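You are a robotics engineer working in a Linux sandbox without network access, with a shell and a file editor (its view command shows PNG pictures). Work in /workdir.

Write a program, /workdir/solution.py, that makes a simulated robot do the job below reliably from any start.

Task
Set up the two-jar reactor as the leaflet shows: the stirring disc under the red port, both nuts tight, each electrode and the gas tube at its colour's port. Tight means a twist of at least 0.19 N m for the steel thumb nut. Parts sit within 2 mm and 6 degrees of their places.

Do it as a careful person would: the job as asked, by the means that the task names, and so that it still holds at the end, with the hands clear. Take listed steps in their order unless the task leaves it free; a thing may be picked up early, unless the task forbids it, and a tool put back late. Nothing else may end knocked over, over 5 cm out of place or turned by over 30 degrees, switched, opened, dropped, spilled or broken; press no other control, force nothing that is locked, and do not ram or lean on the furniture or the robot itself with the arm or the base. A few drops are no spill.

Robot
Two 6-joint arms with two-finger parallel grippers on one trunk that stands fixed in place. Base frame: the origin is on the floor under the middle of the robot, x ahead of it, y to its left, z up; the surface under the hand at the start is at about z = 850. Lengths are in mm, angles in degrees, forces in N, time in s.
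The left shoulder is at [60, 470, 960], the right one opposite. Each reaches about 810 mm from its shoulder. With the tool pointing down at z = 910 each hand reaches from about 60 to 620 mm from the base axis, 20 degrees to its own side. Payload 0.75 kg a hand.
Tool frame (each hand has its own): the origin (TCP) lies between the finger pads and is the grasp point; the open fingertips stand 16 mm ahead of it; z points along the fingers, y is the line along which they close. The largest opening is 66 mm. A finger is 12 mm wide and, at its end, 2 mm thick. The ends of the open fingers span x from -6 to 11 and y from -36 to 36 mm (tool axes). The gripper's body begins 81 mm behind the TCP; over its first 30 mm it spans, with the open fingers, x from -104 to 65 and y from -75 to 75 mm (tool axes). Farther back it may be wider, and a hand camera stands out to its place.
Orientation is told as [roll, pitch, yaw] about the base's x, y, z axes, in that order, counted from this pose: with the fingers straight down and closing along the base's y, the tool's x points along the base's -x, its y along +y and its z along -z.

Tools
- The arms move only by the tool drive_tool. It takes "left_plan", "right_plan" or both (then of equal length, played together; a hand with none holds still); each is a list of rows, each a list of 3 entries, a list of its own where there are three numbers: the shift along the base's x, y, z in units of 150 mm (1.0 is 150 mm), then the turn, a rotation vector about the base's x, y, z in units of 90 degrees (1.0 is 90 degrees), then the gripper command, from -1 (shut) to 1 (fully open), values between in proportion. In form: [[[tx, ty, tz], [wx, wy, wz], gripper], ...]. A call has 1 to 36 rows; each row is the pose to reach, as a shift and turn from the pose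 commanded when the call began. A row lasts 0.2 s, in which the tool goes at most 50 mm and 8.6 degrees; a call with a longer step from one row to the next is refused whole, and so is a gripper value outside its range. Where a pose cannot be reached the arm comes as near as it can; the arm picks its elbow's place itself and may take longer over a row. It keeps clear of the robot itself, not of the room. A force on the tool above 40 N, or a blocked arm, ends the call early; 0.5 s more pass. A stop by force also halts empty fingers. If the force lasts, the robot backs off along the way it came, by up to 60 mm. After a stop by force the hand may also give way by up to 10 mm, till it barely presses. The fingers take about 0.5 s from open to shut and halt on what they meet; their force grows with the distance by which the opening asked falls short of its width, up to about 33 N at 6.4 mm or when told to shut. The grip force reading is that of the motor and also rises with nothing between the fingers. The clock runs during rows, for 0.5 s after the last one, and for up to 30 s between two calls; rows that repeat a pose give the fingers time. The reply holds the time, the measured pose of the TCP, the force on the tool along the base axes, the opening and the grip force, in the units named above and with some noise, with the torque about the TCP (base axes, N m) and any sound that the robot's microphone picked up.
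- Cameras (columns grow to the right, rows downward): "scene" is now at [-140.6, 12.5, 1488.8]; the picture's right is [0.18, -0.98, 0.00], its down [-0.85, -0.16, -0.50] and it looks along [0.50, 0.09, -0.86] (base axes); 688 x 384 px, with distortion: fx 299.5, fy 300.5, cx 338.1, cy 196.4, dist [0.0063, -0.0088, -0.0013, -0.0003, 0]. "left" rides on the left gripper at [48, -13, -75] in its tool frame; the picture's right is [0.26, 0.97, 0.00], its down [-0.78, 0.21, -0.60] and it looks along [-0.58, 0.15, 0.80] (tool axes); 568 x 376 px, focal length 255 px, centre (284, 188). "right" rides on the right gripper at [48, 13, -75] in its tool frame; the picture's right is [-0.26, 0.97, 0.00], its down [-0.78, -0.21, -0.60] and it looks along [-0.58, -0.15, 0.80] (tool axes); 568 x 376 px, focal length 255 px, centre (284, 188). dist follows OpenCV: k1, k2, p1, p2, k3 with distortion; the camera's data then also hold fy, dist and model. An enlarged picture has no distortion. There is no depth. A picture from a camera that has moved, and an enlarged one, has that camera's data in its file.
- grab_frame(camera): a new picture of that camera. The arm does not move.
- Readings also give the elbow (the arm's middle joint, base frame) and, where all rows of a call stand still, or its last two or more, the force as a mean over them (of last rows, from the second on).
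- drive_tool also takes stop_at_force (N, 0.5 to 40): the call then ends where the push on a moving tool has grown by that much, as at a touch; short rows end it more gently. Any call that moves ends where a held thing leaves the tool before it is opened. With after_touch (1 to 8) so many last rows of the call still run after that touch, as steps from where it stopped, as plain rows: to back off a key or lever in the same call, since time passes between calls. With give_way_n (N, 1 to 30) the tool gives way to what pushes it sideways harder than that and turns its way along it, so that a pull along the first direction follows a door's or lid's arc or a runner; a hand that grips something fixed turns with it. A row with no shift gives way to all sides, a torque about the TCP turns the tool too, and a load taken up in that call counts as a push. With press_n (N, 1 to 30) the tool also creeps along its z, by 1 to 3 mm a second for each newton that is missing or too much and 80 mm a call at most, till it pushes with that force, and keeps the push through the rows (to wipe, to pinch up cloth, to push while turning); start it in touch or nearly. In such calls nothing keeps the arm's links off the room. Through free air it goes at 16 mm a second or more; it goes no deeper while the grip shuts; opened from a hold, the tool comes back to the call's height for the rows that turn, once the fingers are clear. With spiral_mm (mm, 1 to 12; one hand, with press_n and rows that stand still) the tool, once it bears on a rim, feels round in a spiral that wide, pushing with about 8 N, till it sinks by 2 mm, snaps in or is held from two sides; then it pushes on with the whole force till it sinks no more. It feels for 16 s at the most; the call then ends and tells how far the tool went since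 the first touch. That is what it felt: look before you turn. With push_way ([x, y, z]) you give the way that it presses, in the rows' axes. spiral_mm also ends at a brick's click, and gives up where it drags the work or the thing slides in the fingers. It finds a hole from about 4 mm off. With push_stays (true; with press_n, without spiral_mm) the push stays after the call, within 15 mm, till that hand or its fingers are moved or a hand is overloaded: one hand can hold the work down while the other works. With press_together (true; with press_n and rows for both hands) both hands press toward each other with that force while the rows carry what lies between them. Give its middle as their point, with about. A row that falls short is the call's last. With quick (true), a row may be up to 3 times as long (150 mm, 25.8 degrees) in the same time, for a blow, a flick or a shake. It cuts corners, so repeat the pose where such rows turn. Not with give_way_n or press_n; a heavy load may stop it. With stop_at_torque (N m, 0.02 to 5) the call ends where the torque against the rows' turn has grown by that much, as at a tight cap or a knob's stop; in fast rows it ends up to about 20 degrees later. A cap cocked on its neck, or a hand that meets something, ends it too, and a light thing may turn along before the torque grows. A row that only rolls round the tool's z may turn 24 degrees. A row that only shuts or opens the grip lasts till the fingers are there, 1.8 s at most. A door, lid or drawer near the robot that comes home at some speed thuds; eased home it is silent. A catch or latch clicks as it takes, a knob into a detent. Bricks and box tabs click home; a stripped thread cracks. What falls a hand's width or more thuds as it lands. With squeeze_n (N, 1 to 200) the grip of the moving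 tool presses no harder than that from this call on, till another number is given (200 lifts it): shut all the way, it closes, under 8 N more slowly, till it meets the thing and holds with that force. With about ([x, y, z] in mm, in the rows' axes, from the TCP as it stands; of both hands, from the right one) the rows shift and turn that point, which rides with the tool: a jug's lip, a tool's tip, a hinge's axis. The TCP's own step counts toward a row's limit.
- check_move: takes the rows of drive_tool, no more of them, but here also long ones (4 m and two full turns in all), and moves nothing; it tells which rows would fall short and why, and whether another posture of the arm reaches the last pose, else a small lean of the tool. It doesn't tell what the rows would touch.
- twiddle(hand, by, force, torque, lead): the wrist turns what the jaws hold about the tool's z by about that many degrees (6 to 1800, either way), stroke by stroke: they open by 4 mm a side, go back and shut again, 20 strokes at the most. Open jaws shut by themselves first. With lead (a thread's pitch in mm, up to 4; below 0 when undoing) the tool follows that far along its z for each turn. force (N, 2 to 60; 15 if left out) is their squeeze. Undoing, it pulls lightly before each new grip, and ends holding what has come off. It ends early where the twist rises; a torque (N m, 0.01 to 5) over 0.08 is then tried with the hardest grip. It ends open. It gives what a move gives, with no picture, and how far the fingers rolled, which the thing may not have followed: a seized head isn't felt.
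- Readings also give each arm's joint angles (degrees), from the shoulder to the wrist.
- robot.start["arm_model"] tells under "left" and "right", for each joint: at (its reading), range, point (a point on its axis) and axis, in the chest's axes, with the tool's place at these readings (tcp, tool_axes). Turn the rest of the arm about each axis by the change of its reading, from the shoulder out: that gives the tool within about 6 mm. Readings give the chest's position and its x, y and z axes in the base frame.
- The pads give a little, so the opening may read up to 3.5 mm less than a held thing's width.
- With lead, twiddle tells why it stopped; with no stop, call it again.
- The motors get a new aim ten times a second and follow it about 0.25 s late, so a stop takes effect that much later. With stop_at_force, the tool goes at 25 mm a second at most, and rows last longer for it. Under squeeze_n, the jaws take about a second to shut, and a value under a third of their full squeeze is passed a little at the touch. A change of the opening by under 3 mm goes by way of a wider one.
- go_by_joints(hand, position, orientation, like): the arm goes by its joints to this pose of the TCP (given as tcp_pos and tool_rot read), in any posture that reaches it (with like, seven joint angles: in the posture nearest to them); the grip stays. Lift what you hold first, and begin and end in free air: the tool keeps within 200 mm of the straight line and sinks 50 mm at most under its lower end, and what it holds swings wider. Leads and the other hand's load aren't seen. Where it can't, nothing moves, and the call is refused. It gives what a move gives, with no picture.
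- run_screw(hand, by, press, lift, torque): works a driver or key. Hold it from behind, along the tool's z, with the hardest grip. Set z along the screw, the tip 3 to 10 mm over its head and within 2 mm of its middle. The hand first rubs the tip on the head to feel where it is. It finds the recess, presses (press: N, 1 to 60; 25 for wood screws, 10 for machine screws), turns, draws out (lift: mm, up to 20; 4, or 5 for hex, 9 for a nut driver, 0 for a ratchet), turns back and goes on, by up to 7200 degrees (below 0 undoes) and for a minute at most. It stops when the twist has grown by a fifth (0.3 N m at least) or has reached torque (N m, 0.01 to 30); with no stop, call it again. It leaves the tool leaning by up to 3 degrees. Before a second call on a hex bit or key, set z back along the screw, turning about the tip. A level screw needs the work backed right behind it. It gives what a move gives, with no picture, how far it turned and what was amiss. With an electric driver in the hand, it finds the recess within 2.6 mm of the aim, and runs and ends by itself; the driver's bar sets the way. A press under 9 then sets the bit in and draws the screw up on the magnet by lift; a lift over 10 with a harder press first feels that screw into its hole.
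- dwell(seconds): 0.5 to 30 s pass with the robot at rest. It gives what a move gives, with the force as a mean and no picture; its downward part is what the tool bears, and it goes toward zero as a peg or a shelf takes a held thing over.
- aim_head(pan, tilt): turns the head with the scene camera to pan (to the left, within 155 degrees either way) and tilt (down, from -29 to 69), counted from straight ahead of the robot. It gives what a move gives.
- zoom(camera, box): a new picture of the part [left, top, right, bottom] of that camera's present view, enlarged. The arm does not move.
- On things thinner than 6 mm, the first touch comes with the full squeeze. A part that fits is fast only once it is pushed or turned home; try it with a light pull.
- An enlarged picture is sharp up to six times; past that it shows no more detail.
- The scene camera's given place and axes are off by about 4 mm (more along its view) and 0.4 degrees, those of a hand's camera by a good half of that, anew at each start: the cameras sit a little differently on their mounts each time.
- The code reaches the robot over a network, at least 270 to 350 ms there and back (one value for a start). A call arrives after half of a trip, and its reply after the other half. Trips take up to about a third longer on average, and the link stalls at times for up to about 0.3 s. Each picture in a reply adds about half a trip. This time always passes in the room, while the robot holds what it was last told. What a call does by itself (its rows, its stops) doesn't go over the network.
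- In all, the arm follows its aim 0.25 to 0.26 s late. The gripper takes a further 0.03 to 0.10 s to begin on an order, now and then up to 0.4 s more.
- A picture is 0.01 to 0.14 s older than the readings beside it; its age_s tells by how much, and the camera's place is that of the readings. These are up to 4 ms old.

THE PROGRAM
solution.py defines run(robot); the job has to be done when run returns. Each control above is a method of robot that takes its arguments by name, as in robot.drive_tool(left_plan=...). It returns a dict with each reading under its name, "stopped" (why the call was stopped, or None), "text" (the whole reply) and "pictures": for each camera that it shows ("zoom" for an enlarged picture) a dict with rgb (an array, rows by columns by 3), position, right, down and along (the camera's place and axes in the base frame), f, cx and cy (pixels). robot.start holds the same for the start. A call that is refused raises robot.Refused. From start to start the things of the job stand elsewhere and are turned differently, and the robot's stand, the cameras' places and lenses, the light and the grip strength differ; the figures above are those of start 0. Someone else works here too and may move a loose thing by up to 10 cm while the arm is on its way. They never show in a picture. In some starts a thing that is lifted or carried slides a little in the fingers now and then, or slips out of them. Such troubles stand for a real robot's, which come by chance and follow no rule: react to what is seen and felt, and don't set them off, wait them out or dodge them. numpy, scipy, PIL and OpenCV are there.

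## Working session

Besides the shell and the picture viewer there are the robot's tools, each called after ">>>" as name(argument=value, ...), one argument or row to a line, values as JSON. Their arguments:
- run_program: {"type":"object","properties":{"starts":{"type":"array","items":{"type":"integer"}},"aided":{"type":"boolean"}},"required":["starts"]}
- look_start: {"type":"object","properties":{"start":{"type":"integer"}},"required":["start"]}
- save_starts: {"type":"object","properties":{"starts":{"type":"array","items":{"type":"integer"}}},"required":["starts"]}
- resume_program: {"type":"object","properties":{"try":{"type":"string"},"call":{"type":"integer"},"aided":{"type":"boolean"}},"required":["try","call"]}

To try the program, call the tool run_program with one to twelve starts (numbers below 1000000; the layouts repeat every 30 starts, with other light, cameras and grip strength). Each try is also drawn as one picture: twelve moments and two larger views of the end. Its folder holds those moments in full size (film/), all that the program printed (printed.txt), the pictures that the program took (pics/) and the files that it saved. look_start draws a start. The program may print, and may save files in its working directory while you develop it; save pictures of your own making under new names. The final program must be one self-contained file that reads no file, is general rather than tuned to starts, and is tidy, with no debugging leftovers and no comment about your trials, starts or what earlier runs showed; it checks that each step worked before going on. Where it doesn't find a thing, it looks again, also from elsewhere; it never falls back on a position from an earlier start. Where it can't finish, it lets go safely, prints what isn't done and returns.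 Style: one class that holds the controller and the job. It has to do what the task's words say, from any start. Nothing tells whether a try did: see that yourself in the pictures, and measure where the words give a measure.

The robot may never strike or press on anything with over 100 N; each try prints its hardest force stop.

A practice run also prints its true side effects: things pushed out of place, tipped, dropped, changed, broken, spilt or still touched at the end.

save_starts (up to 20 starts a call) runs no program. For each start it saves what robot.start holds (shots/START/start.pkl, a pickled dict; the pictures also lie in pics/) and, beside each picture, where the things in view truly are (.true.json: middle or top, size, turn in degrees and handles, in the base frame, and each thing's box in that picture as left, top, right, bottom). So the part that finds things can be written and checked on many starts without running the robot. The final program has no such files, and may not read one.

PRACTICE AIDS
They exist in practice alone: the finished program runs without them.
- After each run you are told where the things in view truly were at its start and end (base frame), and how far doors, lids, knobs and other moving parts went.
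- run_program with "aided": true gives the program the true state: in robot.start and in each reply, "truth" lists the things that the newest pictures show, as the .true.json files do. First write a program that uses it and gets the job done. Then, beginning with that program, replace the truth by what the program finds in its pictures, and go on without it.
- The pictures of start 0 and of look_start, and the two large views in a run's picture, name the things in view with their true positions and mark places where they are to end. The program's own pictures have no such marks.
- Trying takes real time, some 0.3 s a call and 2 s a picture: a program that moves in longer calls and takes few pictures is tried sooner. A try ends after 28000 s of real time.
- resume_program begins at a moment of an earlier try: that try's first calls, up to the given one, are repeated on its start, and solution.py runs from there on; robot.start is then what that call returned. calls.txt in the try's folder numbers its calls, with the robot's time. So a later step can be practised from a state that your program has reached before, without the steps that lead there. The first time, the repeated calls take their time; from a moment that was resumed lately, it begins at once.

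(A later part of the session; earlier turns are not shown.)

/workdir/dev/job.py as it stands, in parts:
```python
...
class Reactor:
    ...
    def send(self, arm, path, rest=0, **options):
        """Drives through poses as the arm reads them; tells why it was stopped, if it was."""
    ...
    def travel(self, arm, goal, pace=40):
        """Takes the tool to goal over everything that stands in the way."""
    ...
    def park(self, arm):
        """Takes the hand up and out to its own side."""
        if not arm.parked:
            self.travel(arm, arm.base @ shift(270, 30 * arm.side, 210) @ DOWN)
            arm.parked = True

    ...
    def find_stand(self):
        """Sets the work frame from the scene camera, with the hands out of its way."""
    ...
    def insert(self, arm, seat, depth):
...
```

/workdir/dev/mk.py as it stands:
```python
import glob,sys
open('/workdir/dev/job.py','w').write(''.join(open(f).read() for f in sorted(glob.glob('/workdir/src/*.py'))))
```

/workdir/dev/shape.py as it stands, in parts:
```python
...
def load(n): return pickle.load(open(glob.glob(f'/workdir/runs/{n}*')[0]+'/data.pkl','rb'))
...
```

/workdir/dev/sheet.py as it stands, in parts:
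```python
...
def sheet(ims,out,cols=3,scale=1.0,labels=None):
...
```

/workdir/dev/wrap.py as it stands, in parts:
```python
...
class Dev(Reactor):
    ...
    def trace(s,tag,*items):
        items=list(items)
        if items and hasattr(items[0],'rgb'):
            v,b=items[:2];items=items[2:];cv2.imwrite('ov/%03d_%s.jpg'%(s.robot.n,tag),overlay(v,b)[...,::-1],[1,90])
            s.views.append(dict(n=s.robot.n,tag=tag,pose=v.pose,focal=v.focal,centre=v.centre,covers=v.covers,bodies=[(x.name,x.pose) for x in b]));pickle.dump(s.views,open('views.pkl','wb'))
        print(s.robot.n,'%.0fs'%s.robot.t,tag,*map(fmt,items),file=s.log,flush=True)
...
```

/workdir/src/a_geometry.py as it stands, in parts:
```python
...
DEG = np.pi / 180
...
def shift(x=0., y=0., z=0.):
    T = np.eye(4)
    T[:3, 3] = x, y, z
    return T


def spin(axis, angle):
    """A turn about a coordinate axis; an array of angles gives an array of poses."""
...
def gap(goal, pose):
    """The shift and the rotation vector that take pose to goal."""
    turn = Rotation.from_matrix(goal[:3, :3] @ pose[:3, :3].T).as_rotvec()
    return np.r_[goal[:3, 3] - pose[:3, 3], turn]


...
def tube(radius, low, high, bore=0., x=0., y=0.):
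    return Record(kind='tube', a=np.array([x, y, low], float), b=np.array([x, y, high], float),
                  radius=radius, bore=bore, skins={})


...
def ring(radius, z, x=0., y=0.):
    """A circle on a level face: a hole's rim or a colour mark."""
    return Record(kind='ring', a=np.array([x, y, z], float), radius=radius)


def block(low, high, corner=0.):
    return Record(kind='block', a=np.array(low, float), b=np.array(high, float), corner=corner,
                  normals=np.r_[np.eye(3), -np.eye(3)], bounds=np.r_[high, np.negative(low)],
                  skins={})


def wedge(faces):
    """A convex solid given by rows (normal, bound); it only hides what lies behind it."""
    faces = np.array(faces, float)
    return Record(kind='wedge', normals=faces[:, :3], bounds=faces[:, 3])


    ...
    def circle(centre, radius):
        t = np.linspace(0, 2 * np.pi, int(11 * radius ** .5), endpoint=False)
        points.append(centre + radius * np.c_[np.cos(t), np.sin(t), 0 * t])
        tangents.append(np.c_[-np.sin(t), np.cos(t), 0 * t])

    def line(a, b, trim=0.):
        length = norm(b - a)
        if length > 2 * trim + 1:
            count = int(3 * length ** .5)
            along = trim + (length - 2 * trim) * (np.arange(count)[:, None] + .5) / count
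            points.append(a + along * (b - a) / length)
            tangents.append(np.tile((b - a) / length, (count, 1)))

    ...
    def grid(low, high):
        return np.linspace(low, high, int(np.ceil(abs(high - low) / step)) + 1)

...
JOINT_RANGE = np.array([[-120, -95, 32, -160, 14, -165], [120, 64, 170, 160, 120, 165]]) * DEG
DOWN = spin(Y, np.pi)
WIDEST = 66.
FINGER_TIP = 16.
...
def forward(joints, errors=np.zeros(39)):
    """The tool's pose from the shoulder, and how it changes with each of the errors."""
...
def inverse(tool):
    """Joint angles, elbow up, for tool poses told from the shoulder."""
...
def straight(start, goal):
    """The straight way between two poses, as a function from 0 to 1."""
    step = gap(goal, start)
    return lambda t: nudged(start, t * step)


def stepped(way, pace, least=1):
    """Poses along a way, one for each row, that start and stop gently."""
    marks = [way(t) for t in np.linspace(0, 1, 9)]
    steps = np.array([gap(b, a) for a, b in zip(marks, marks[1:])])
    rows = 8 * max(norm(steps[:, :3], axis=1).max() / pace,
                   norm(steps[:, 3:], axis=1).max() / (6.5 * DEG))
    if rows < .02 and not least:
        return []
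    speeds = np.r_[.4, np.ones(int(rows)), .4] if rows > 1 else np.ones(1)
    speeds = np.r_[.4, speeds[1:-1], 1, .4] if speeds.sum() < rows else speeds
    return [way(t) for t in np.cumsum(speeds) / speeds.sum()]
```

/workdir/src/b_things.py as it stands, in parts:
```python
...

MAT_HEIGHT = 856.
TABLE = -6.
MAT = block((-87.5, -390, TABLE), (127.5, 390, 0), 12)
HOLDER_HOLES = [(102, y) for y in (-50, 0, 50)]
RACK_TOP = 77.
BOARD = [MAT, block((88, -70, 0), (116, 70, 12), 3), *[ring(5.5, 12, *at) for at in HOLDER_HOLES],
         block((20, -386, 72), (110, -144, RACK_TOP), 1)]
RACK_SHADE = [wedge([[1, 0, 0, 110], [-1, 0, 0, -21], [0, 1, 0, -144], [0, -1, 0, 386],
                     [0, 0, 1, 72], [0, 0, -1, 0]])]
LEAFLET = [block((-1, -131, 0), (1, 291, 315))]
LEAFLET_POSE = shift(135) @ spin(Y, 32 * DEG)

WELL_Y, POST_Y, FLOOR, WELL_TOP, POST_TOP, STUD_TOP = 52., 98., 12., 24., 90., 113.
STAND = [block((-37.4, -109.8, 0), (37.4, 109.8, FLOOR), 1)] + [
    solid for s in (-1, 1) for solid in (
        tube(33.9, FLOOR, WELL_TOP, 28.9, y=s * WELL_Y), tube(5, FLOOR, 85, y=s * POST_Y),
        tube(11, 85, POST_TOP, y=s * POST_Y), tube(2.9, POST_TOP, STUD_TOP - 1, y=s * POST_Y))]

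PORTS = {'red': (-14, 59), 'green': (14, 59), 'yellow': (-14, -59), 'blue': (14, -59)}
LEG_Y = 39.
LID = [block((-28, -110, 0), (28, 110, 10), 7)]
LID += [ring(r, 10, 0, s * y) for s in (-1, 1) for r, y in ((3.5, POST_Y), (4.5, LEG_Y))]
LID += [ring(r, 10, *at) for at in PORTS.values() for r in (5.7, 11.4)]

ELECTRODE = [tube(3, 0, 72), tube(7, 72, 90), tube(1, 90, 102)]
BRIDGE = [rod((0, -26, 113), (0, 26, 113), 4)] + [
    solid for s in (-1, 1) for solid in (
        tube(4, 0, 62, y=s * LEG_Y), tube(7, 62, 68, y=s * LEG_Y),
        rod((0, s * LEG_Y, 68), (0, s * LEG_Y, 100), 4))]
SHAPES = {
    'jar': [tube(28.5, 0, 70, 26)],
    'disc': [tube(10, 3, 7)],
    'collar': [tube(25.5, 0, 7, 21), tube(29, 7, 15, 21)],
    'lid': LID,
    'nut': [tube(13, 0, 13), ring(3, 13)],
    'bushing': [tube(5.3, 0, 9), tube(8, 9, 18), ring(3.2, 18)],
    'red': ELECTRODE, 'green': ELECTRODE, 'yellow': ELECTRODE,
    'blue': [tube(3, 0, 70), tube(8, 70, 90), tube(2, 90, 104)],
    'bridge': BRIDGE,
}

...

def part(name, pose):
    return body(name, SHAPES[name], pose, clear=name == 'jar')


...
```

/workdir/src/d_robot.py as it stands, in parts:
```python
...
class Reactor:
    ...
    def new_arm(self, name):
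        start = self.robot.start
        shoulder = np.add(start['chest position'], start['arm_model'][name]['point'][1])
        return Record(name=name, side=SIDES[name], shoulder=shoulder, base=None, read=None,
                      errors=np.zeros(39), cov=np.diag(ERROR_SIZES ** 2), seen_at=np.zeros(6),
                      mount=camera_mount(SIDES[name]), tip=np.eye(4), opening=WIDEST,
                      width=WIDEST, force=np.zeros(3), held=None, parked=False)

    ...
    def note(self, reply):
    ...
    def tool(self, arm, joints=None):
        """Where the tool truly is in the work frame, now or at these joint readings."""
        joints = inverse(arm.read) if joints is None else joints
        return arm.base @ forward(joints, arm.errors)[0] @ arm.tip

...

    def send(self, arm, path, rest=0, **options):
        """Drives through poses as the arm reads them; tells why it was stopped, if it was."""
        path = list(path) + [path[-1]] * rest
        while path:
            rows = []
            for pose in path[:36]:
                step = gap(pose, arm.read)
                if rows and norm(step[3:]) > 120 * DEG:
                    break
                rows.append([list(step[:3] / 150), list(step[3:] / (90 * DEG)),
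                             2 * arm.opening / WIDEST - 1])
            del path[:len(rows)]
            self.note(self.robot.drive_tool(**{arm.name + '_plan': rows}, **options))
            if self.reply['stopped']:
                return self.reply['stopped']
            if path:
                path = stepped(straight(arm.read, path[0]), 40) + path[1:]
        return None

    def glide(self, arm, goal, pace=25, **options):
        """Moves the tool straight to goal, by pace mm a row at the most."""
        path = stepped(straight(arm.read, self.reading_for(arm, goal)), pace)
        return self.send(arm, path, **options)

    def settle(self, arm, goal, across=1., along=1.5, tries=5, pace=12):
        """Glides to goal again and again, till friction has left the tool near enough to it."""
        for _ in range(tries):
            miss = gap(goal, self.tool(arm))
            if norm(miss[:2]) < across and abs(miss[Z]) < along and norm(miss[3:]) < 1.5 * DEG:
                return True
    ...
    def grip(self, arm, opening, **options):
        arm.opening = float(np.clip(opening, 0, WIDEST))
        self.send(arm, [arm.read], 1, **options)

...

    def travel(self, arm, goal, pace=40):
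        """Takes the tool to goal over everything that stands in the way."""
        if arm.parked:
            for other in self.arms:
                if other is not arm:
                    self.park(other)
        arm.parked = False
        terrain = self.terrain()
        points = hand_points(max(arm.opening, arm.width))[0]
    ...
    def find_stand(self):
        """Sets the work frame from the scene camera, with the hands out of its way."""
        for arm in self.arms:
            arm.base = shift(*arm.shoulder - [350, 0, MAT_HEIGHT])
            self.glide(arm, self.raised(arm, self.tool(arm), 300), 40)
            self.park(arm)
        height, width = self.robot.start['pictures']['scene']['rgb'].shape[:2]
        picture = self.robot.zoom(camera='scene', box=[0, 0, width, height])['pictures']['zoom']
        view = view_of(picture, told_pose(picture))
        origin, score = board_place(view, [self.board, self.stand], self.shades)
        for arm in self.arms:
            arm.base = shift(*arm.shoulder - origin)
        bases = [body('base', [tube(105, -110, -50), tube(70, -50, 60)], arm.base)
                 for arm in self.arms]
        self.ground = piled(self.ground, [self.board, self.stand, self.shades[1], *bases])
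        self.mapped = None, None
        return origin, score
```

View /workdir/pics/m.png

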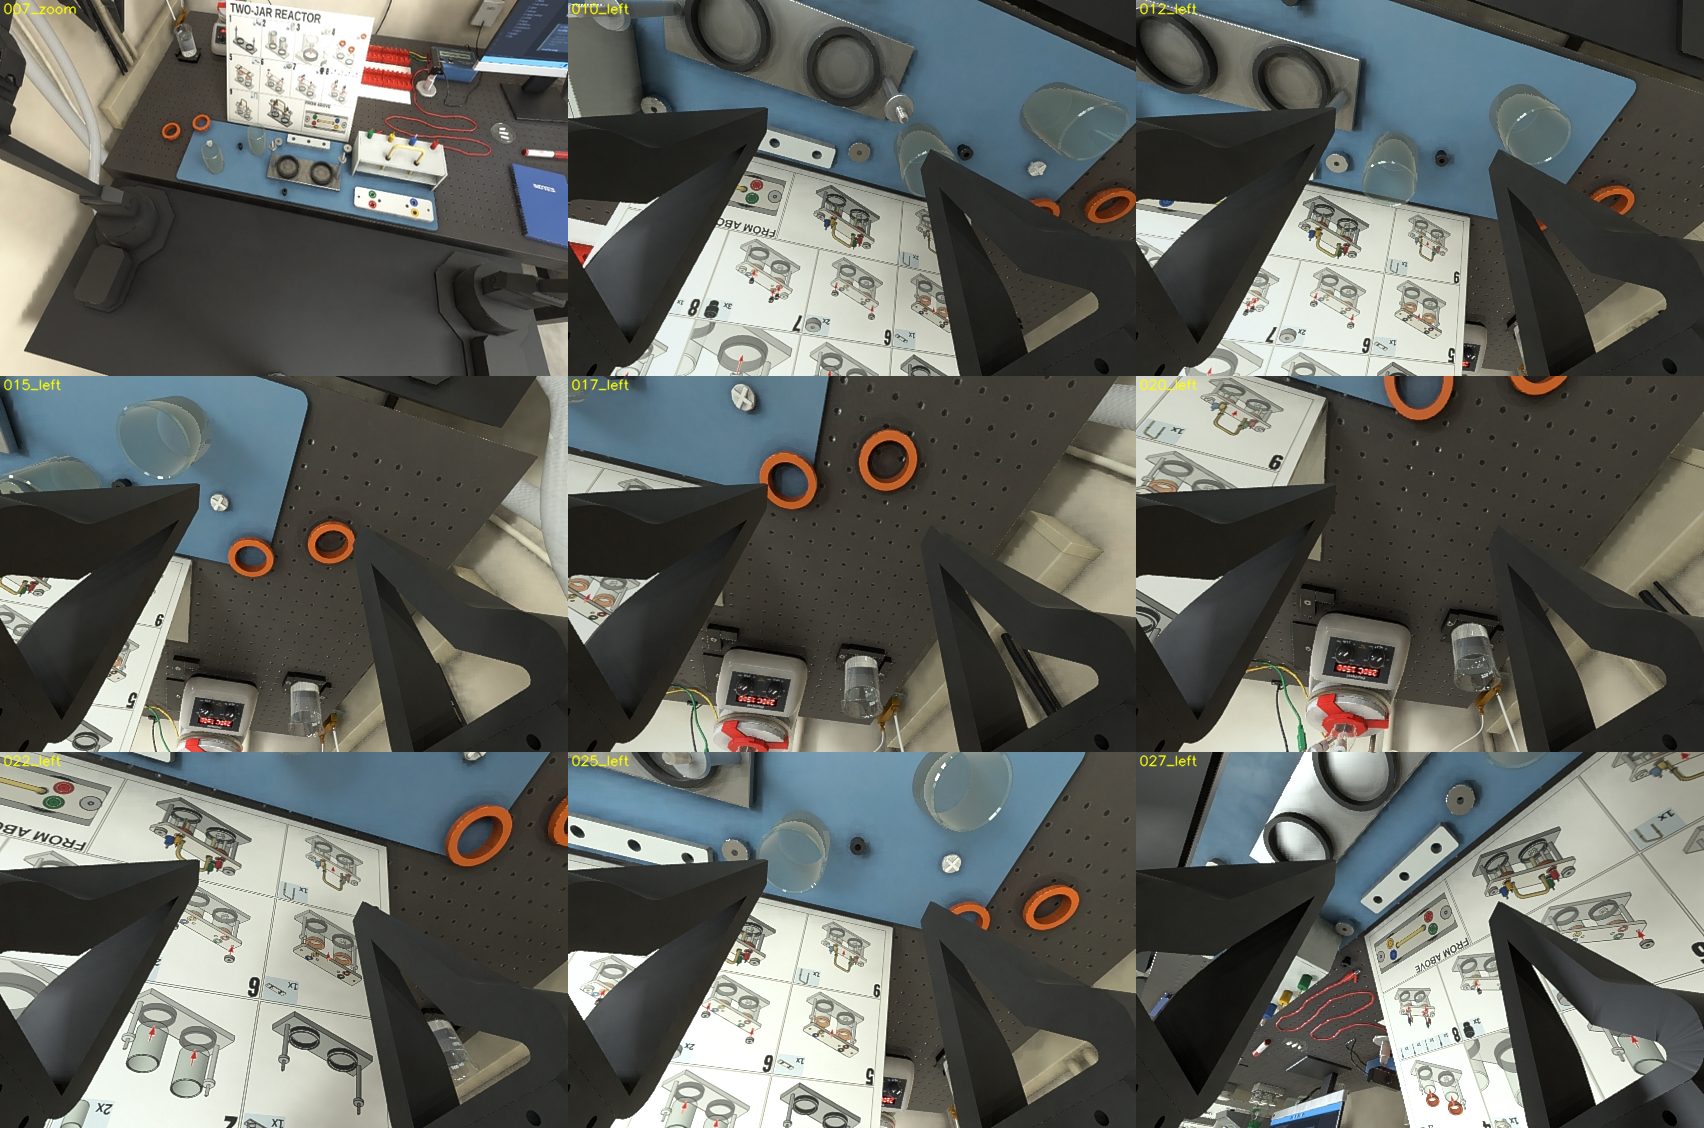

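```bash
cd /workdir && python3 - <<'E'
import re
p='src/b_things.py';s=open(p).read()
a=s.index("MAT_HEIGHT = 856.");b=s.index("def part(name, pose)")
s=s[:a]+'''MAT_HEIGHT = 856.
TABLE = -6.
MAT = block((-87.5, -390, TABLE), (127.7, 390, 0), 12)
HOLDER_HOLES = [(102, y) for y in (-50, 0, 50)]
HOLDER_TOP, RACK_TOP = 12., 77.2
BOARD = [MAT, block((88, -70, 0), (116, 70, HOLDER_TOP), 3),
         *[ring(5.8, HOLDER_TOP, *at) for at in HOLDER_HOLES],
         block((19.7, -386, 70), (110, -144, RACK_TOP), 1)]
RACK_SHADE = [wedge([[1, 0, 0, 110], [-1, 0, 0, -21], [0, 1, 0, -144], [0, -1, 0, 386],
                     [0, 0, 1, 70], [0, 0, -1, 0]])]
LEAFLET = [block((-1, -131, 0), (1, 291, 315))]
LEAFLET_POSE = shift(135) @ spin(Y, 32 * DEG)

WELL_Y, POST_Y, FLOOR, WELL_TOP, POST_TOP, STUD_TOP = 52., 98., 14., 26., 92., 113.4
STAND = [block((-37.4, -109.8, 2), (37.4, 109.8, FLOOR - .8), 1)] + [
    solid for s in (-1, 1) for solid in (
        tube(33.85, FLOOR - .6, WELL_TOP - .3, 28.8, y=s * WELL_Y),
        tube(5, FLOOR - .6, 87.3, y=s * POST_Y), tube(10.9, 87.3, POST_TOP, y=s * POST_Y),
        tube(2.7, POST_TOP, STUD_TOP - .7, y=s * POST_Y))]

PORTS = {'red': (-14, 59), 'green': (14, 59), 'yellow': (-14, -59), 'blue': (14, -59)}
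LEG_Y, LID_TOP = 39., 10.
LID = [block((-28, -110, 0), (28, 110, LID_TOP), 7)]
LID += [ring(r, LID_TOP, 0, s * y) for s in (-1, 1) for r, y in ((3.5, POST_Y), (4.5, LEG_Y))]
LID += [ring(r, LID_TOP, *at) for at in PORTS.values() for r in (5.7, 11.4)]

ELECTRODE = [tube(3, 0, 72), tube(7, 72, 90), tube(1, 90, 102)]
BRIDGE = [rod((0, -26, 113), (0, 26, 113), 4)] + [
    solid for s in (-1, 1) for solid in (
        tube(4, 0, 62, y=s * LEG_Y), tube(7, 62, 68, y=s * LEG_Y),
        rod((0, s * LEG_Y, 68), (0, s * LEG_Y, 100), 4))]
SHAPES = {
    'jar': [tube(28.45, 1, 70, 25.8)],
    'disc': [tube(10, 3, 7)],
    'collar': [rod((0, 0, 0), (0, 0, 7.2), 24.5), tube(29, 7.2, 15, 21)],
    'lid': LID,
    'nut': [rod((0, 0, 0), (0, 0, 4.5), 6), tube(12.8, 4.5, 13), ring(3.3, 13)],
    'bushing': [tube(5.3, 0, 9), tube(8, 9, 18), ring(3.2, 18)],
    'red': ELECTRODE, 'green': ELECTRODE, 'yellow': ELECTRODE,
    'blue': [tube(3, 0, 70), tube(8, 70, 90), tube(2, 90, 104)],
    'bridge': BRIDGE,
}

# How each part is gripped: its width there, how low on it the fingertips may reach, how far
# behind the tips its middle lies, and how far the tool may lean from the part's axis.
GRIPS = {name: Record(width=w, floor=f, depth=d, lean=l) for names, (w, f, d, l) in {
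    ('jar',): (57, 44, 14, 50), ('disc',): (20, 1.5, 3.5, 50), ('collar',): (58, 8, 4, 50),
    ('lid',): (56, 1.5, 5, 40), ('nut',): (26, 3.5, 5.5, 0), ('bushing',): (16, 10.2, 5, 70),
    ('red', 'green', 'yellow'): (14, 74, 8, 70), ('blue',): (16, 73, 8, 70),
    ('bridge',): (8, 105, 8, 50)}.items() for name in names}
LONG_PARTS = ('lid', 'bridge')


def place(name, seat, depth):
    """A step of the leaflet: a part, its pose on the stand, and how far it sinks into it."""
    return Record(name=name, seat=seat, depth=depth)


LID_SEAT = shift(z=POST_TOP)
STEPS = [
    *[place('jar', shift(0, s * WELL_Y, FLOOR), WELL_TOP - FLOOR) for s in (-1, 1)],
    place('disc', shift(0, WELL_Y, FLOOR + 3), 67),
    *[place('collar', shift(0, s * WELL_Y, POST_TOP - 15), 7) for s in (-1, 1)],
    place('lid', LID_SEAT, STUD_TOP - POST_TOP),
    *[place('nut', LID_SEAT @ shift(0, s * POST_Y, LID_TOP), STUD_TOP - POST_TOP - LID_TOP)
      for s in (1, -1)],
    *[place('bushing', LID_SEAT @ shift(*PORTS[colour], LID_TOP - 9), 9)
      for colour in ('green', 'red', 'yellow')],
    *[place(colour, LID_SEAT @ shift(*PORTS[colour], LID_TOP + 9 - 72), 72)
      for colour in ('green', 'red', 'yellow')],
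    place('blue', LID_SEAT @ shift(*PORTS['blue'], LID_TOP - 70), 70),
    place('bridge', LID_SEAT @ shift(z=LID_TOP - 62), 62)]


'''+s[b:]
open(p,'w').write(s)
E
head -5 runs/010_start0/calls.txt; sed -n 40,64p runs/010_start0/calls.log | cut -c1-260
```

```text
1 1.6 s drive_tool
2 5.3 s drive_tool
3 7.0 s drive_tool
4 10.7 s drive_tool
5 11.1 s zoom
40 80.8 drive_tool {'left_plan': 13} None | left joints allow a turn about the tool's z of: [220.0, -120.0]
41 80.8 grab_frame {'camera': 'left'} None | taken
42 80.8 zoom {'camera': 'left', 'box': [166.02229214046974, 15.75571759018348, 382.95176350526685, 159.35691694434496]} None | 2.62 times; it has an f, cx and cy of its own
43 83.9 drive_tool {'left_plan': 3} None | left joints allow a turn about the tool's z of: [220.0, -120.0]
44 85.0 drive_tool {'left_plan': 1} None | left joints allow a turn about the tool's z of: [220.0, -120.0]
45 86.8 drive_tool {'left_plan': 5} None | left joints allow a turn about the tool's z of: [220.0, -120.0]
46 87.9 drive_tool {'left_plan': 1} None | left joints allow a turn about the tool's z of: [220.0, -120.0]
47 89.0 drive_tool {'left_plan': 1} None | left joints allow a turn about the tool's z of: [220.0, -120.0]
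48 90.1 drive_tool {'left_plan': 1} None | left joints allow a turn about the tool's z of: [220.0, -120.0]
49 91.1 drive_tool {'left_plan': 1} None | left joints allow a turn about the tool's z of: [220.0, -120.0]
50 92.2 drive_tool {'left_plan': 1} None | left joints allow a turn about the tool's z of: [220.0, -120.0]
51 93.7 drive_tool {'left_plan': 2} None | left joints allow a turn about the tool's z of: [220.0, -120.0]
52 95.6 drive_tool {'left_plan': 5} None | left joints allow a turn about the tool's z of: [220.0, -120.0]
53 101.6 drive_tool {'left_plan': 24} None | left joints allow a turn about the tool's z of: [170.0, -170.0]
54 101.6 grab_frame {'camera': 'left'} None | taken
55 101.6 zoom {'camera': 'left', 'box': [91.85751392200083, 0.0, 467.1309468612392, 248.4204415231578]} None | 1.51 times; it has an f, cx and cy of its own
56 105.0 drive_tool {'left_plan': 3} None | left joints allow a turn about the tool's z of: [170.0, -170.0]
57 106.2 drive_tool {'left_plan': 1} None | left joints allow a turn about the tool's z of: [170.0, -170.0]
58 107.4 drive_tool {'left_plan': 1} None | left joints allow a turn about the tool's z of: [180.0, -170.0]
59 108.4 drive_tool {'left_plan': 1} None | left joints allow a turn about the tool's z of: [180.0, -170.0]
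60 109.5 drive_tool {'left_plan': 1} None | left joints allow a turn about the tool's z of: [180.0, -170.0]
61 116.1 drive_tool {'left_plan': 2, 'press_n': 6, 'spiral_mm': 4, 'push_way': [-0.006223382866226175, 0.00693034232449533, -0.9999566189893281]} stopped in row 2 (left hand): it sank and bears again, or is held from two sides; the commanded pose is now the me
62 117.4 drive_tool {'left_plan': 2} None | left joints allow a turn about the tool's z of: [170.0, -170.0]
63 119.5 drive_tool {'left_plan': 6} None | left joints allow a turn about the tool's z of: [170.0, -170.0]
64 119.5 grab_frame {'camera': 'left'} None | taken
```

```bash
cd /workdir && grep -n "STEPS\|FLOOR, WELL_TOP" src/b_things.py | head; python3 dev/mk.py && cd dev && python3 -c "import job; print(len(job.STEPS))"; ls /workdir/runs/00[2-5]*/
```

```text
18:WELL_Y, POST_Y, FLOOR, WELL_TOP, POST_TOP, STUD_TOP = 52., 98., 14., 26., 92., 113.4
64:STEPS = [
16
/workdir/runs/002_start0/:
calls.txt
film
film.png
pics
printed.txt
solution.py

/workdir/runs/003_start0/:
calls.txt
data.pkl
film
film.png
pics
printed.txt
solution.py

/workdir/runs/004_start0/:
calls.txt
data.pkl
film
film.png
pics
printed.txt
solution.py

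/workdir/runs/005_start0/:
calls.txt
data.pkl
film
film.png
pics
printed.txt
solution.py
```

```bash
cd /workdir && python3 - <<'E'
p='src/a_geometry.py';s=open(p).read()
s=s.replace("DOWN = spin(Y, np.pi)\n","FRICTION_LAG = np.array([.3, .7, .5, .3, .3, .3]) * DEG\nDOWN = spin(Y, np.pi)\n")
open(p,'w').write(s)
E
python3 dev/mk.py; cat > solution.py <<'E'
import sys
sys.path.insert(0,'/workdir/dev')
from wrap import *
def run(robot):
    s=Dev(robot);o,sc=s.find_stand();rng=np.random.default_rng(1);data=[]
    for arm,tool in((s.arms[0],shift(0,60,170)@spin(Z,-.5)@DOWN),(s.arms[1],shift(14,59,200)@spin(Z,.9)@spin(Y,-.8)@DOWN)):
        s.travel(arm,tool)
        q0=inverse(arm.read);cmd=np.zeros(6)
        for k in range(70):
            q=inverse(arm.read)
            # joint-space random steps of the command: runs in one direction, with reversals
            if k%7==0: sign=-np.sign(cmd+rng.normal(0,.2*DEG,6));size=rng.choice([.12,.25,.5])*DEG
            dq=sign*size*rng.uniform(.6,1.4,6)*[1,1.6,1.3,1.2,1.2,1.2];cmd+=dq
            s.send(arm,[forward(q+dq)[0]],int(k%14>=7))
            data.append((arm.name,dq,inverse(arm.read)-q,arm.force.copy(),int(k%14>=7)))
        s.park(arm)
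    pickle.dump(data,open('play.pkl','wb'))
E
```

```text
(no output)
```

>>> run_program(
  starts=[0,1,5],
  aided=true,
)

```text
start 0: the program ran to its end; ended at 197 s after 149 calls; force stops 0; side effects: none; picture: runs/011_start0/film.png
truly, at the start (base frame, mm): cell jar middle [257.0, 287.0, 891.0], turned -3.0 degrees; sealing collar middle [342.0, 473.0, 857.0], turned 102.0 degrees; cell jar middle [341.0, 171.0, 891.0], turned 94.0 degrees; sealing collar middle [386.0, 379.0, 863.0], turned -17.0 degrees; stirring disc middle [323.0, 330.0, 861.0], turned 68.0 degrees; cell lid middle [243.0, -255.0, 861.0], turned -90.0 degrees; bushing middle [329.0, 226.0, 865.0], turned 105.0 degrees; bushing middle [214.0, 59.0, 865.0], turned 155.0 degrees; working electrode middle [380.0, -345.0, 912.0], turned -90.0 degrees; reference electrode middle [380.0, -165.0, 912.0], turned -90.0 degrees; counter electrode middle [380.0, -225.0, 912.0], turned -90.0 degrees; gas tube middle [380.0, -285.0, 915.0], turned -90.0 degrees; salt bridge middle [322.0, -255.0, 930.0], turned -90.0 degrees; steel thumb nut middle [368.0, 107.0, 862.0], turned 74.0 degrees; steel thumb nut middle [387.0, -117.0, 862.0], turned -25.0 degrees; set-up board middle [305.0, 10.0, 891.0], turned -90.0 degrees
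truly, at the end (base frame, mm): cell jar middle [257.0, 287.0, 891.0], turned -3.0 degrees; sealing collar middle [342.0, 473.0, 857.0], turned 102.0 degrees; cell jar middle [341.0, 171.0, 891.0], turned 94.0 degrees; sealing collar middle [386.0, 379.0, 863.0], turned -17.0 degrees; stirring disc middle [323.0, 330.0, 861.0], turned 68.0 degrees; cell lid middle [243.0, -255.0, 861.0], turned -90.0 degrees; bushing middle [329.0, 226.0, 865.0], turned 105.0 degrees; bushing middle [214.0, 59.0, 865.0], turned 155.0 degrees; bushing middle [435.0, -191.0, 859.0], turned 172.0 degrees; working electrode middle [380.0, -345.0, 912.0], turned -90.0 degrees; reference electrode middle [380.0, -165.0, 912.0], turned -90.0 degrees; counter electrode middle [380.0, -225.0, 912.0], turned -90.0 degrees; gas tube middle [380.0, -285.0, 915.0], turned -90.0 degrees; salt bridge middle [322.0, -255.0, 930.0], turned -90.0 degrees; steel thumb nut middle [368.0, 107.0, 862.0], turned 74.0 degrees; steel thumb nut middle [387.0, -117.0, 862.0], turned -25.0 degrees

start 1: the program ran to its end; ended at 194 s after 149 calls; force stops 0; side effects: none; picture: runs/011_start1/film.png
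truly, at the start (base frame, mm): cell jar middle [378.0, 298.0, 891.0], turned -40.0 degrees; sealing collar middle [379.0, 439.0, 863.0], turned 55.0 degrees; cell jar middle [491.0, 229.0, 891.0], turned -28.0 degrees; sealing collar middle [524.0, 431.0, 863.0], turned 49.0 degrees; stirring disc middle [446.0, 349.0, 861.0], turned 126.0 degrees; cell lid middle [393.0, -205.0, 861.0], turned -90.0 degrees; bushing middle [378.0, 191.0, 865.0], turned 80.0 degrees; bushing middle [349.0, -6.0, 865.0], turned -178.0 degrees; working electrode middle [530.0, -295.0, 912.0], turned -90.0 degrees; reference electrode middle [530.0, -115.0, 912.0], turned -90.0 degrees; counter electrode middle [530.0, -175.0, 912.0], turned -90.0 degrees; gas tube middle [530.0, -235.0, 915.0], turned -90.0 degrees; salt bridge middle [472.0, -205.0, 930.0], turned -90.0 degrees; steel thumb nut middle [530.0, 165.0, 862.0], turned -90.0 degrees; steel thumb nut middle [525.0, -55.0, 862.0], turned -80.0 degrees; jar stand middle [435.0, 60.0, 913.0], turned -90.0 degrees
truly, at the end (base frame, mm): cell jar middle [378.0, 298.0, 891.0], turned -40.0 degrees; sealing collar middle [379.0, 439.0, 863.0], turned 56.0 degrees; cell jar middle [491.0, 229.0, 891.0], turned -28.0 degrees; sealing collar middle [524.0, 431.0, 863.0], turned 49.0 degrees; stirring disc middle [446.0, 349.0, 861.0], turned 126.0 degrees; cell lid middle [393.0, -205.0, 861.0], turned -90.0 degrees; bushing middle [537.0, 60.0, 868.0], turned -70.0 degrees; bushing middle [378.0, 191.0, 865.0], turned 80.0 degrees; bushing middle [349.0, -6.0, 865.0], turned -178.0 degrees; working electrode middle [530.0, -295.0, 912.0], turned -90.0 degrees; reference electrode middle [530.0, -115.0, 912.0], turned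 -90.0 degrees; counter electrode middle [530.0, -175.0, 912.0], turned -90.0 degrees; gas tube middle [530.0, -235.0, 915.0], turned -90.0 degrees; salt bridge middle [472.0, -205.0, 930.0], turned -90.0 degrees; steel thumb nut middle [530.0, 165.0, 862.0], turned -90.0 degrees; steel thumb nut middle [525.0, -55.0, 862.0], turned -80.0 degrees

start 5: the program ran to its end; ended at 201 s after 149 calls; force stops 0; side effects: none; picture: runs/011_start5/film.png
truly, at the start (base frame, mm): cell jar middle [357.0, 190.0, 891.0], turned -90.0 degrees; sealing collar middle [339.0, 351.0, 863.0], turned 21.0 degrees; cell jar middle [446.0, 224.0, 891.0], turned 138.0 degrees; sealing collar middle [488.0, 374.0, 863.0], turned -75.0 degrees; stirring disc middle [371.0, 459.0, 855.0], turned 46.0 degrees; cell lid middle [319.0, -252.0, 861.0], turned -90.0 degrees; bushing middle [447.0, 4.0, 865.0], turned 49.0 degrees; bushing middle [389.0, -152.0, 865.0], turned 126.0 degrees; bushing middle [552.0, -163.0, 859.0], turned 75.0 degrees; working electrode middle [480.0, -345.0, 912.0], turned -90.0 degrees; reference electrode middle [480.0, -165.0, 912.0], turned -90.0 degrees; counter electrode middle [480.0, -225.0, 912.0], turned -90.0 degrees; gas tube middle [480.0, -285.0, 915.0], turned -90.0 degrees; salt bridge middle [422.0, -255.0, 930.0], turned -90.0 degrees; steel thumb nut middle [478.0, 126.0, 862.0], turned 101.0 degrees; notebook middle [430.0, -695.0, 856.0], turned -94.0 degrees
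truly, at the end (base frame, mm): cell jar middle [357.0, 190.0, 891.0], turned -90.0 degrees; sealing collar middle [339.0, 351.0, 863.0], turned 21.0 degrees; cell jar middle [446.0, 224.0, 891.0], turned 138.0 degrees; sealing collar middle [488.0, 374.0, 863.0], turned -75.0 degrees; stirring disc middle [371.0, 459.0, 855.0], turned 46.0 degrees; cell lid middle [319.0, -252.0, 861.0], turned -90.0 degrees; bushing middle [389.0, -152.0, 865.0], turned 126.0 degrees; bushing middle [552.0, -163.0, 859.0], turned 75.0 degrees; reference electrode middle [480.0, -165.0, 912.0], turned -90.0 degrees; counter electrode middle [480.0, -225.0, 912.0], turned -90.0 degrees; gas tube middle [480.0, -285.0, 915.0], turned -90.0 degrees; salt bridge middle [422.0, -255.0, 930.0], turned -90.0 degrees; steel thumb nut middle [478.0, 126.0, 862.0], turned 101.0 degrees; notebook middle [430.0, -695.0, 856.0], turned -94.0 degrees
```

```bash
cd /workdir && rm -f pics/m.png; python3 - <<'E'
import pickle,numpy as np
import matplotlib;matplotlib.use('Agg')
import matplotlib.pyplot as plt
f,ax=plt.subplots(4,6,figsize=(16,9))
for r,(run,arm) in enumerate((('0','left'),('0','right'),('1','left'),('5','right'))):
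    D=[d for d in pickle.load(open(f'runs/011_start{run}/play.pkl','rb')) if d[0]==arm]
    c=np.cumsum([d[1] for d in D],0)*57.3;q=np.cumsum([d[2] for d in D],0)*57.3
    for j in range(6): ax[r,j].plot(c[:,j],q[:,j],'.-',lw=.5);ax[r,j].grid();ax[r,j].set_aspect('equal','datalim')
plt.tight_layout();plt.savefig('pics/m.png',dpi=90)
E
```

```text
Traceback (most recent call last):
  File "<stdin>", line 2, in <module>
ModuleNotFoundError: No module named 'matplotlib'
```

View /workdir/pics/m.png

```text
The path /workdir/pics/m.png does not exist. Please provide a valid path.
```

```bash
cd /workdir && cat > dev/plot.py <<'E'
import numpy as np,cv2
def plot(series,size=(260,220),equal=False,title='',grid=None):
    img=np.full((size[1],size[0],3),255,np.uint8);A=np.vstack(series);lo,hi=A.min(0),A.max(0);sc=(np.array(size)-20)/np.maximum(hi-lo,1e-9)
    if equal: sc[:]=sc.min()
    f=lambda P:((P-(lo+hi)/2)*sc*[1,-1]+np.array(size)/2).round().astype(np.int32)
    if grid:
        for k in(0,1):
            for g in np.arange(np.floor(lo[k]/grid[k])-3,np.ceil(hi[k]/grid[k])+4)*grid[k]:
                u=f(np.array([g,g]))[k];cv2.line(img,(u,0) if k==0 else (0,u),(u,size[1]) if k==0 else (size[0],u),(150,)*3 if abs(g)<1e-9 else (220,)*3)
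    for P,c in zip(series,[(0,0,255),(255,0,0),(0,150,0),(200,0,200),(0,160,200),(120,120,0)]*9):
        cv2.polylines(img,[f(P)],False,c,1,cv2.LINE_AA)
        for p in f(P): cv2.circle(img,tuple(map(int,p)),2,c,-1)
    cv2.putText(img,title,(3,12),0,.4,(0,0,0));cv2.rectangle(img,(0,0),(size[0]-1,size[1]-1),(0,0,0));return img
E
cd dev; rm -f ../pics/m.png; python3 - <<'E'
import pickle,numpy as np
from plot import *;from sheet import sheet
ims=[]
for r,(run,arm) in enumerate((('0','left'),('0','right'),('1','left'),('5','right'))):
    D=[d for d in pickle.load(open(f'../runs/011_start{run}/play.pkl','rb')) if d[0]==arm]
    c=np.cumsum([d[1] for d in D],0)*57.3;q=np.cumsum([d[2] for d in D],0)*57.3
    for j in range(6): ims.append(plot([np.c_[c[:,j],q[:,j]]],equal=True,title=f'{run} {arm} j{j+1}',grid=(1,1)))
sheet(ims,'../pics/m.png',6)
E
```

```text
(no output)
```

View /workdir/pics/m.png

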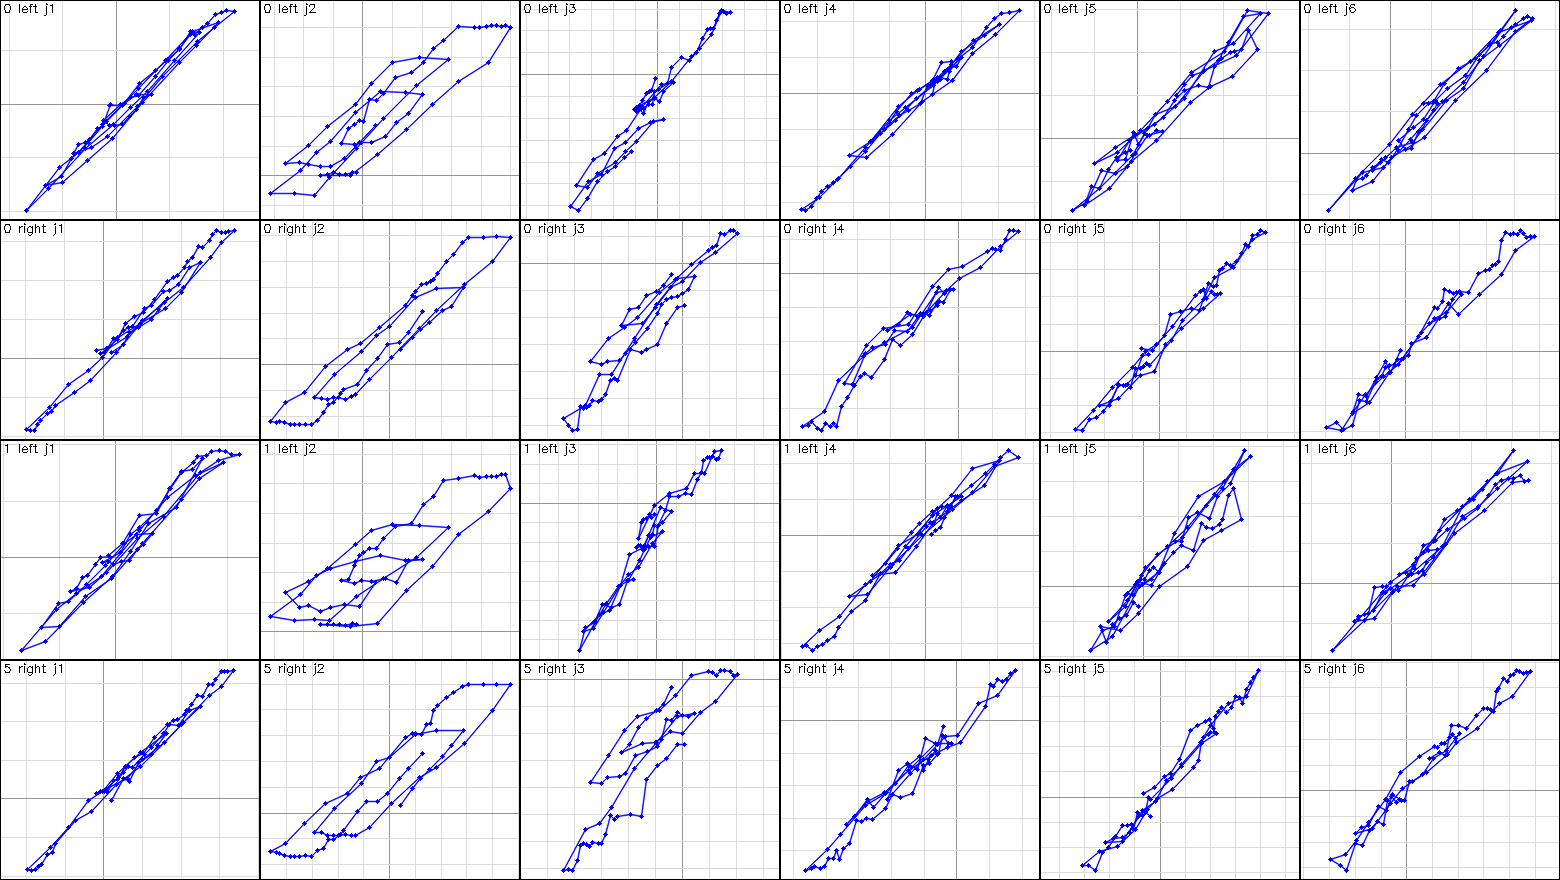

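```bash
cd /workdir && python3 - <<'E'
p='src/a_geometry.py';s=open(p).read()
s=s.replace("np.array([.3, .7, .5, .3, .3, .3]) * DEG","np.array([.17, .6, .33, .12, .12, .12]) * DEG")
open(p,'w').write(s)
p='src/d_robot.py';s=open(p).read()
a=s.index("    def send(self");b=s.index("    def glide(self")
s=s[:a]+'''    def send(self, arm, path, rest=0, **options):
        """Drives through poses as the arm reads them; tells why it was stopped, if it was.

        A joint trails its command by FRICTION_LAG, so one that turns round gets that much extra.
        """
        path = list(path) + [path[-1]] * rest
        while path:
            joints = start = inverse(arm.read)
            rows, lag = [], arm.lag
            for pose in path[:36]:
                if rows and norm(gap(pose, arm.read)[3:]) > 120 * DEG:
                    break
                aim = inverse(pose)
                joints, lag = aim, np.clip(lag + 10 * (aim - joints), -FRICTION_LAG, FRICTION_LAG)
                step = gap(forward(aim + lag - arm.lag)[0], arm.read)
                rows.append([list(step[:3] / 150), list(step[3:] / (90 * DEG)),
                             2 * arm.opening / WIDEST - 1])
            del path[:len(rows)]
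            self.note(self.robot.drive_tool(**{arm.name + '_plan': rows}, **options))
            end = inverse(arm.read)
            short = np.where(abs(end - start) > .5 * DEG, 0, joints - end)
            arm.lag = np.clip(lag + short, -FRICTION_LAG, FRICTION_LAG)
            if self.reply['stopped']:
                return self.reply['stopped']
            if path:
                path = stepped(straight(arm.read, path[0]), 30) + path[1:]
        return None

'''+s[b:]
s=s.replace("width=WIDEST, force=np.zeros(3), held=None, parked=False)","width=WIDEST, force=np.zeros(3), lag=np.zeros(6), held=None, parked=False)")
s=s.replace("def travel(self, arm, goal, pace=40)","def travel(self, arm, goal, pace=35)").replace("self.tool(arm), 300), 40)","self.tool(arm), 300), 30)")
open(p,'w').write(s)
p='src/a_geometry.py';s=open(p).read()
s=s.replace("(6.5 * DEG)","(6 * DEG)")
open(p,'w').write(s)
E
python3 dev/mk.py; cat > solution.py <<'E'
import sys
sys.path.insert(0,'/workdir/dev')
from wrap import *
B=job.FRICTION_LAG.copy()
def run(robot):
    s=Dev(robot);o,sc=s.find_stand();data=[]
    for arm,tool in((s.arms[0],shift(0,60,120)@spin(Z,-.5)@DOWN),(s.arms[1],shift(14,59,180)@spin(Z,.9)@spin(Y,-.95)@DOWN)):
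        s.travel(arm,shift(z=30)@tool)
        for k in (0,1,1.3):
            job.FRICTION_LAG[:]=B*k;rng=np.random.default_rng(1)
            for i in range(7):
                goal=shift(*rng.uniform(-4,4,2),20+10*(i%2))@tool;E=[]
                for t in range(4):
                    s.glide(arm,goal,12);E.append(gap(s.tool(arm),goal))
                data.append((arm.name,k,np.array(E)))
        # reading noise at rest
        R=[]
        for i in range(5): s.grip(arm,66);R.append(gap(s.tool(arm),goal))
        s.trace('rest',*R)
        s.park(arm)
    pickle.dump(data,open('play.pkl','wb'))
E
```

```text
(no output)
```

>>> run_program(
  starts=[0,5],
  aided=true,
)

```text
start 0: the program ran to its end; ended at 239 s after 187 calls; force stops 0; side effects: none; picture: runs/012_start0/film.png
truly, at the start (base frame, mm): cell jar middle [257.0, 287.0, 891.0], turned -3.0 degrees; sealing collar middle [342.0, 473.0, 857.0], turned 102.0 degrees; cell jar middle [341.0, 171.0, 891.0], turned 94.0 degrees; sealing collar middle [386.0, 379.0, 863.0], turned -17.0 degrees; stirring disc middle [323.0, 330.0, 861.0], turned 68.0 degrees; cell lid middle [243.0, -255.0, 861.0], turned -90.0 degrees; bushing middle [329.0, 226.0, 865.0], turned 105.0 degrees; bushing middle [214.0, 59.0, 865.0], turned 155.0 degrees; working electrode middle [380.0, -345.0, 912.0], turned -90.0 degrees; reference electrode middle [380.0, -165.0, 912.0], turned -90.0 degrees; counter electrode middle [380.0, -225.0, 912.0], turned -90.0 degrees; gas tube middle [380.0, -285.0, 915.0], turned -90.0 degrees; salt bridge middle [322.0, -255.0, 930.0], turned -90.0 degrees; steel thumb nut middle [368.0, 107.0, 862.0], turned 74.0 degrees; steel thumb nut middle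 [387.0, -117.0, 862.0], turned -25.0 degrees; set-up board middle [305.0, 10.0, 891.0], turned -90.0 degrees
truly, at the end (base frame, mm): cell jar middle [257.0, 287.0, 891.0], turned -3.0 degrees; sealing collar middle [342.0, 473.0, 857.0], turned 102.0 degrees; cell jar middle [341.0, 171.0, 891.0], turned 94.0 degrees; sealing collar middle [386.0, 379.0, 863.0], turned -17.0 degrees; stirring disc middle [323.0, 330.0, 861.0], turned 68.0 degrees; cell lid middle [243.0, -255.0, 861.0], turned -90.0 degrees; bushing middle [329.0, 226.0, 865.0], turned 105.0 degrees; bushing middle [214.0, 59.0, 865.0], turned 155.0 degrees; bushing middle [435.0, -191.0, 859.0], turned 172.0 degrees; working electrode middle [380.0, -345.0, 912.0], turned -90.0 degrees; reference electrode middle [380.0, -165.0, 912.0], turned -90.0 degrees; counter electrode middle [380.0, -225.0, 912.0], turned -90.0 degrees; gas tube middle [380.0, -285.0, 915.0], turned -90.0 degrees; salt bridge middle [322.0, -255.0, 930.0], turned -90.0 degrees; steel thumb nut middle [368.0, 107.0, 862.0], turned 74.0 degrees; steel thumb nut middle [387.0, -117.0, 862.0], turned -25.0 degrees

start 5: the program ran to its end; ended at 241 s after 187 calls; force stops 0; side effects: none; picture: runs/012_start5/film.png
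truly, at the start (base frame, mm): cell jar middle [357.0, 190.0, 891.0], turned -90.0 degrees; sealing collar middle [339.0, 351.0, 863.0], turned 21.0 degrees; cell jar middle [446.0, 224.0, 891.0], turned 138.0 degrees; sealing collar middle [488.0, 374.0, 863.0], turned -75.0 degrees; stirring disc middle [371.0, 459.0, 855.0], turned 46.0 degrees; cell lid middle [319.0, -252.0, 861.0], turned -90.0 degrees; bushing middle [447.0, 4.0, 865.0], turned 49.0 degrees; bushing middle [389.0, -152.0, 865.0], turned 126.0 degrees; bushing middle [552.0, -163.0, 859.0], turned 75.0 degrees; working electrode middle [480.0, -345.0, 912.0], turned -90.0 degrees; reference electrode middle [480.0, -165.0, 912.0], turned -90.0 degrees; counter electrode middle [480.0, -225.0, 912.0], turned -90.0 degrees; gas tube middle [480.0, -285.0, 915.0], turned -90.0 degrees; salt bridge middle [422.0, -255.0, 930.0], turned -90.0 degrees; steel thumb nut middle [478.0, 126.0, 862.0], turned 101.0 degrees; notebook middle [430.0, -695.0, 856.0], turned -94.0 degrees
truly, at the end (base frame, mm): cell jar middle [357.0, 190.0, 891.0], turned -90.0 degrees; sealing collar middle [339.0, 351.0, 863.0], turned 21.0 degrees; cell jar middle [446.0, 224.0, 891.0], turned 138.0 degrees; sealing collar middle [488.0, 374.0, 863.0], turned -75.0 degrees; stirring disc middle [371.0, 459.0, 855.0], turned 46.0 degrees; cell lid middle [319.0, -252.0, 861.0], turned -90.0 degrees; bushing middle [389.0, -152.0, 865.0], turned 126.0 degrees; bushing middle [552.0, -163.0, 859.0], turned 75.0 degrees; counter electrode middle [480.0, -225.0, 912.0], turned -90.0 degrees; gas tube middle [480.0, -285.0, 915.0], turned -90.0 degrees; salt bridge middle [422.0, -255.0, 930.0], turned -90.0 degrees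; steel thumb nut middle [478.0, 126.0, 862.0], turned 101.0 degrees; notebook middle [430.0, -695.0, 856.0], turned -94.0 degrees
```

```bash
cd /workdir; python3 - <<'E'
import pickle,numpy as np
np.set_printoptions(precision=2,suppress=True,linewidth=200)
for run in '05':
    D=pickle.load(open(f'runs/012_start{run}/play.pkl','rb'))
    for arm in('left','right'):
        for k in(0,1,1.3):
            E=np.array([d[2] for d in D if d[0]==arm and d[1]==k])
            print(run,arm,k,'xy',np.sqrt((E[...,:2]**2).sum(-1).mean(0)),'z',np.sqrt((E[...,2]**2).mean(0)),'rot',57.3*np.sqrt((E[...,3:]**2).sum(-1).mean(0)))
E
grep rest runs/012*/log.txt
```

```text
0 left 0 xy [2.33 0.76 1.15 1.39] z [5.12 2.21 1.82 1.5 ] rot [0.73 0.49 0.35 0.31]
0 left 1 xy [1.3  1.06 1.18 1.01] z [2.3  1.52 0.9  1.25] rot [0.43 0.24 0.29 0.31]
0 left 1.3 xy [1.31 0.98 0.93 1.03] z [0.37 0.63 0.84 1.23] rot [0.37 0.34 0.28 0.29]
0 right 0 xy [2.02 1.19 1.13 0.71] z [2.55 2.26 2.99 2.27] rot [0.4  0.3  0.43 0.35]
0 right 1 xy [0.87 0.73 0.75 0.69] z [3.15 1.62 1.5  0.98] rot [0.39 0.38 0.33 0.33]
0 right 1.3 xy [1.66 1.73 1.68 1.54] z [2.35 1.21 1.22 1.56] rot [0.32 0.29 0.37 0.37]
5 left 0 xy [1.76 0.87 0.65 1.56] z [4.11 4.22 2.39 2.85] rot [0.49 0.42 0.39 0.35]
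5 left 1 xy [1.38 0.7  0.96 1.1 ] z [1.32 2.53 2.04 0.82] rot [0.35 0.27 0.31 0.28]
5 left 1.3 xy [2.47 3.46 2.96 3.06] z [2.71 2.5  4.26 2.49] rot [0.41 0.41 0.48 0.46]
5 right 0 xy [1.82 1.31 1.22 1.3 ] z [4.81 4.16 3.25 2.73] rot [0.47 0.4  0.46 0.39]
5 right 1 xy [1.2  1.   1.08 0.93] z [3.83 1.61 1.08 1.2 ] rot [0.48 0.35 0.23 0.39]
5 right 1.3 xy [1.85 1.39 1.15 1.19] z [2.78 1.15 1.51 1.21] rot [0.46 0.31 0.33 0.36]
runs/012_start0/log.txt:95 120s rest [0.2 0.2 0.7 -0.0 -0.1 -0.1] [0.1 0.2 0.8 -0.0 -0.1 -0.1] [-0.0 0.3 0.9 -0.0 -0.1 -0.1] [-0.1 0.3 1.0 -0.0 -0.1 -0.1] [-0.2 0.4 1.1 -0.1 -0.0 -0.1]
runs/012_start0/log.txt:186 232s rest [-1.1 1.0 3.0 0.5 0.0 -0.1] [-1.2 0.9 3.1 0.5 0.0 -0.1] [-1.3 0.7 3.2 0.5 0.0 -0.1] [-1.4 0.6 3.3 0.5 0.0 -0.1] [-1.5 0.5 3.3 0.5 0.0 -0.1]
runs/012_start5/log.txt:95 122s rest [-0.5 -1.1 1.9 -0.4 -0.0 -0.2] [-0.5 -1.2 1.8 -0.4 -0.0 -0.2] [-0.5 -1.4 1.8 -0.4 -0.0 -0.2] [-0.5 -1.5 1.7 -0.4 -0.0 -0.2] [-0.5 -1.6 1.6 -0.4 -0.0 -0.2]
runs/012_start5/log.txt:186 234s rest [-1.8 1.5 0.2 0.1 -0.1 -0.1] [-1.8 1.5 0.0 0.1 -0.0 -0.1] [-1.5 1.6 -0.2 0.1 -0.0 0.0] [-1.5 1.6 -0.4 0.1 -0.0 0.0] [-1.5 1.6 -0.6 0.0 -0.1 -0.0]
```

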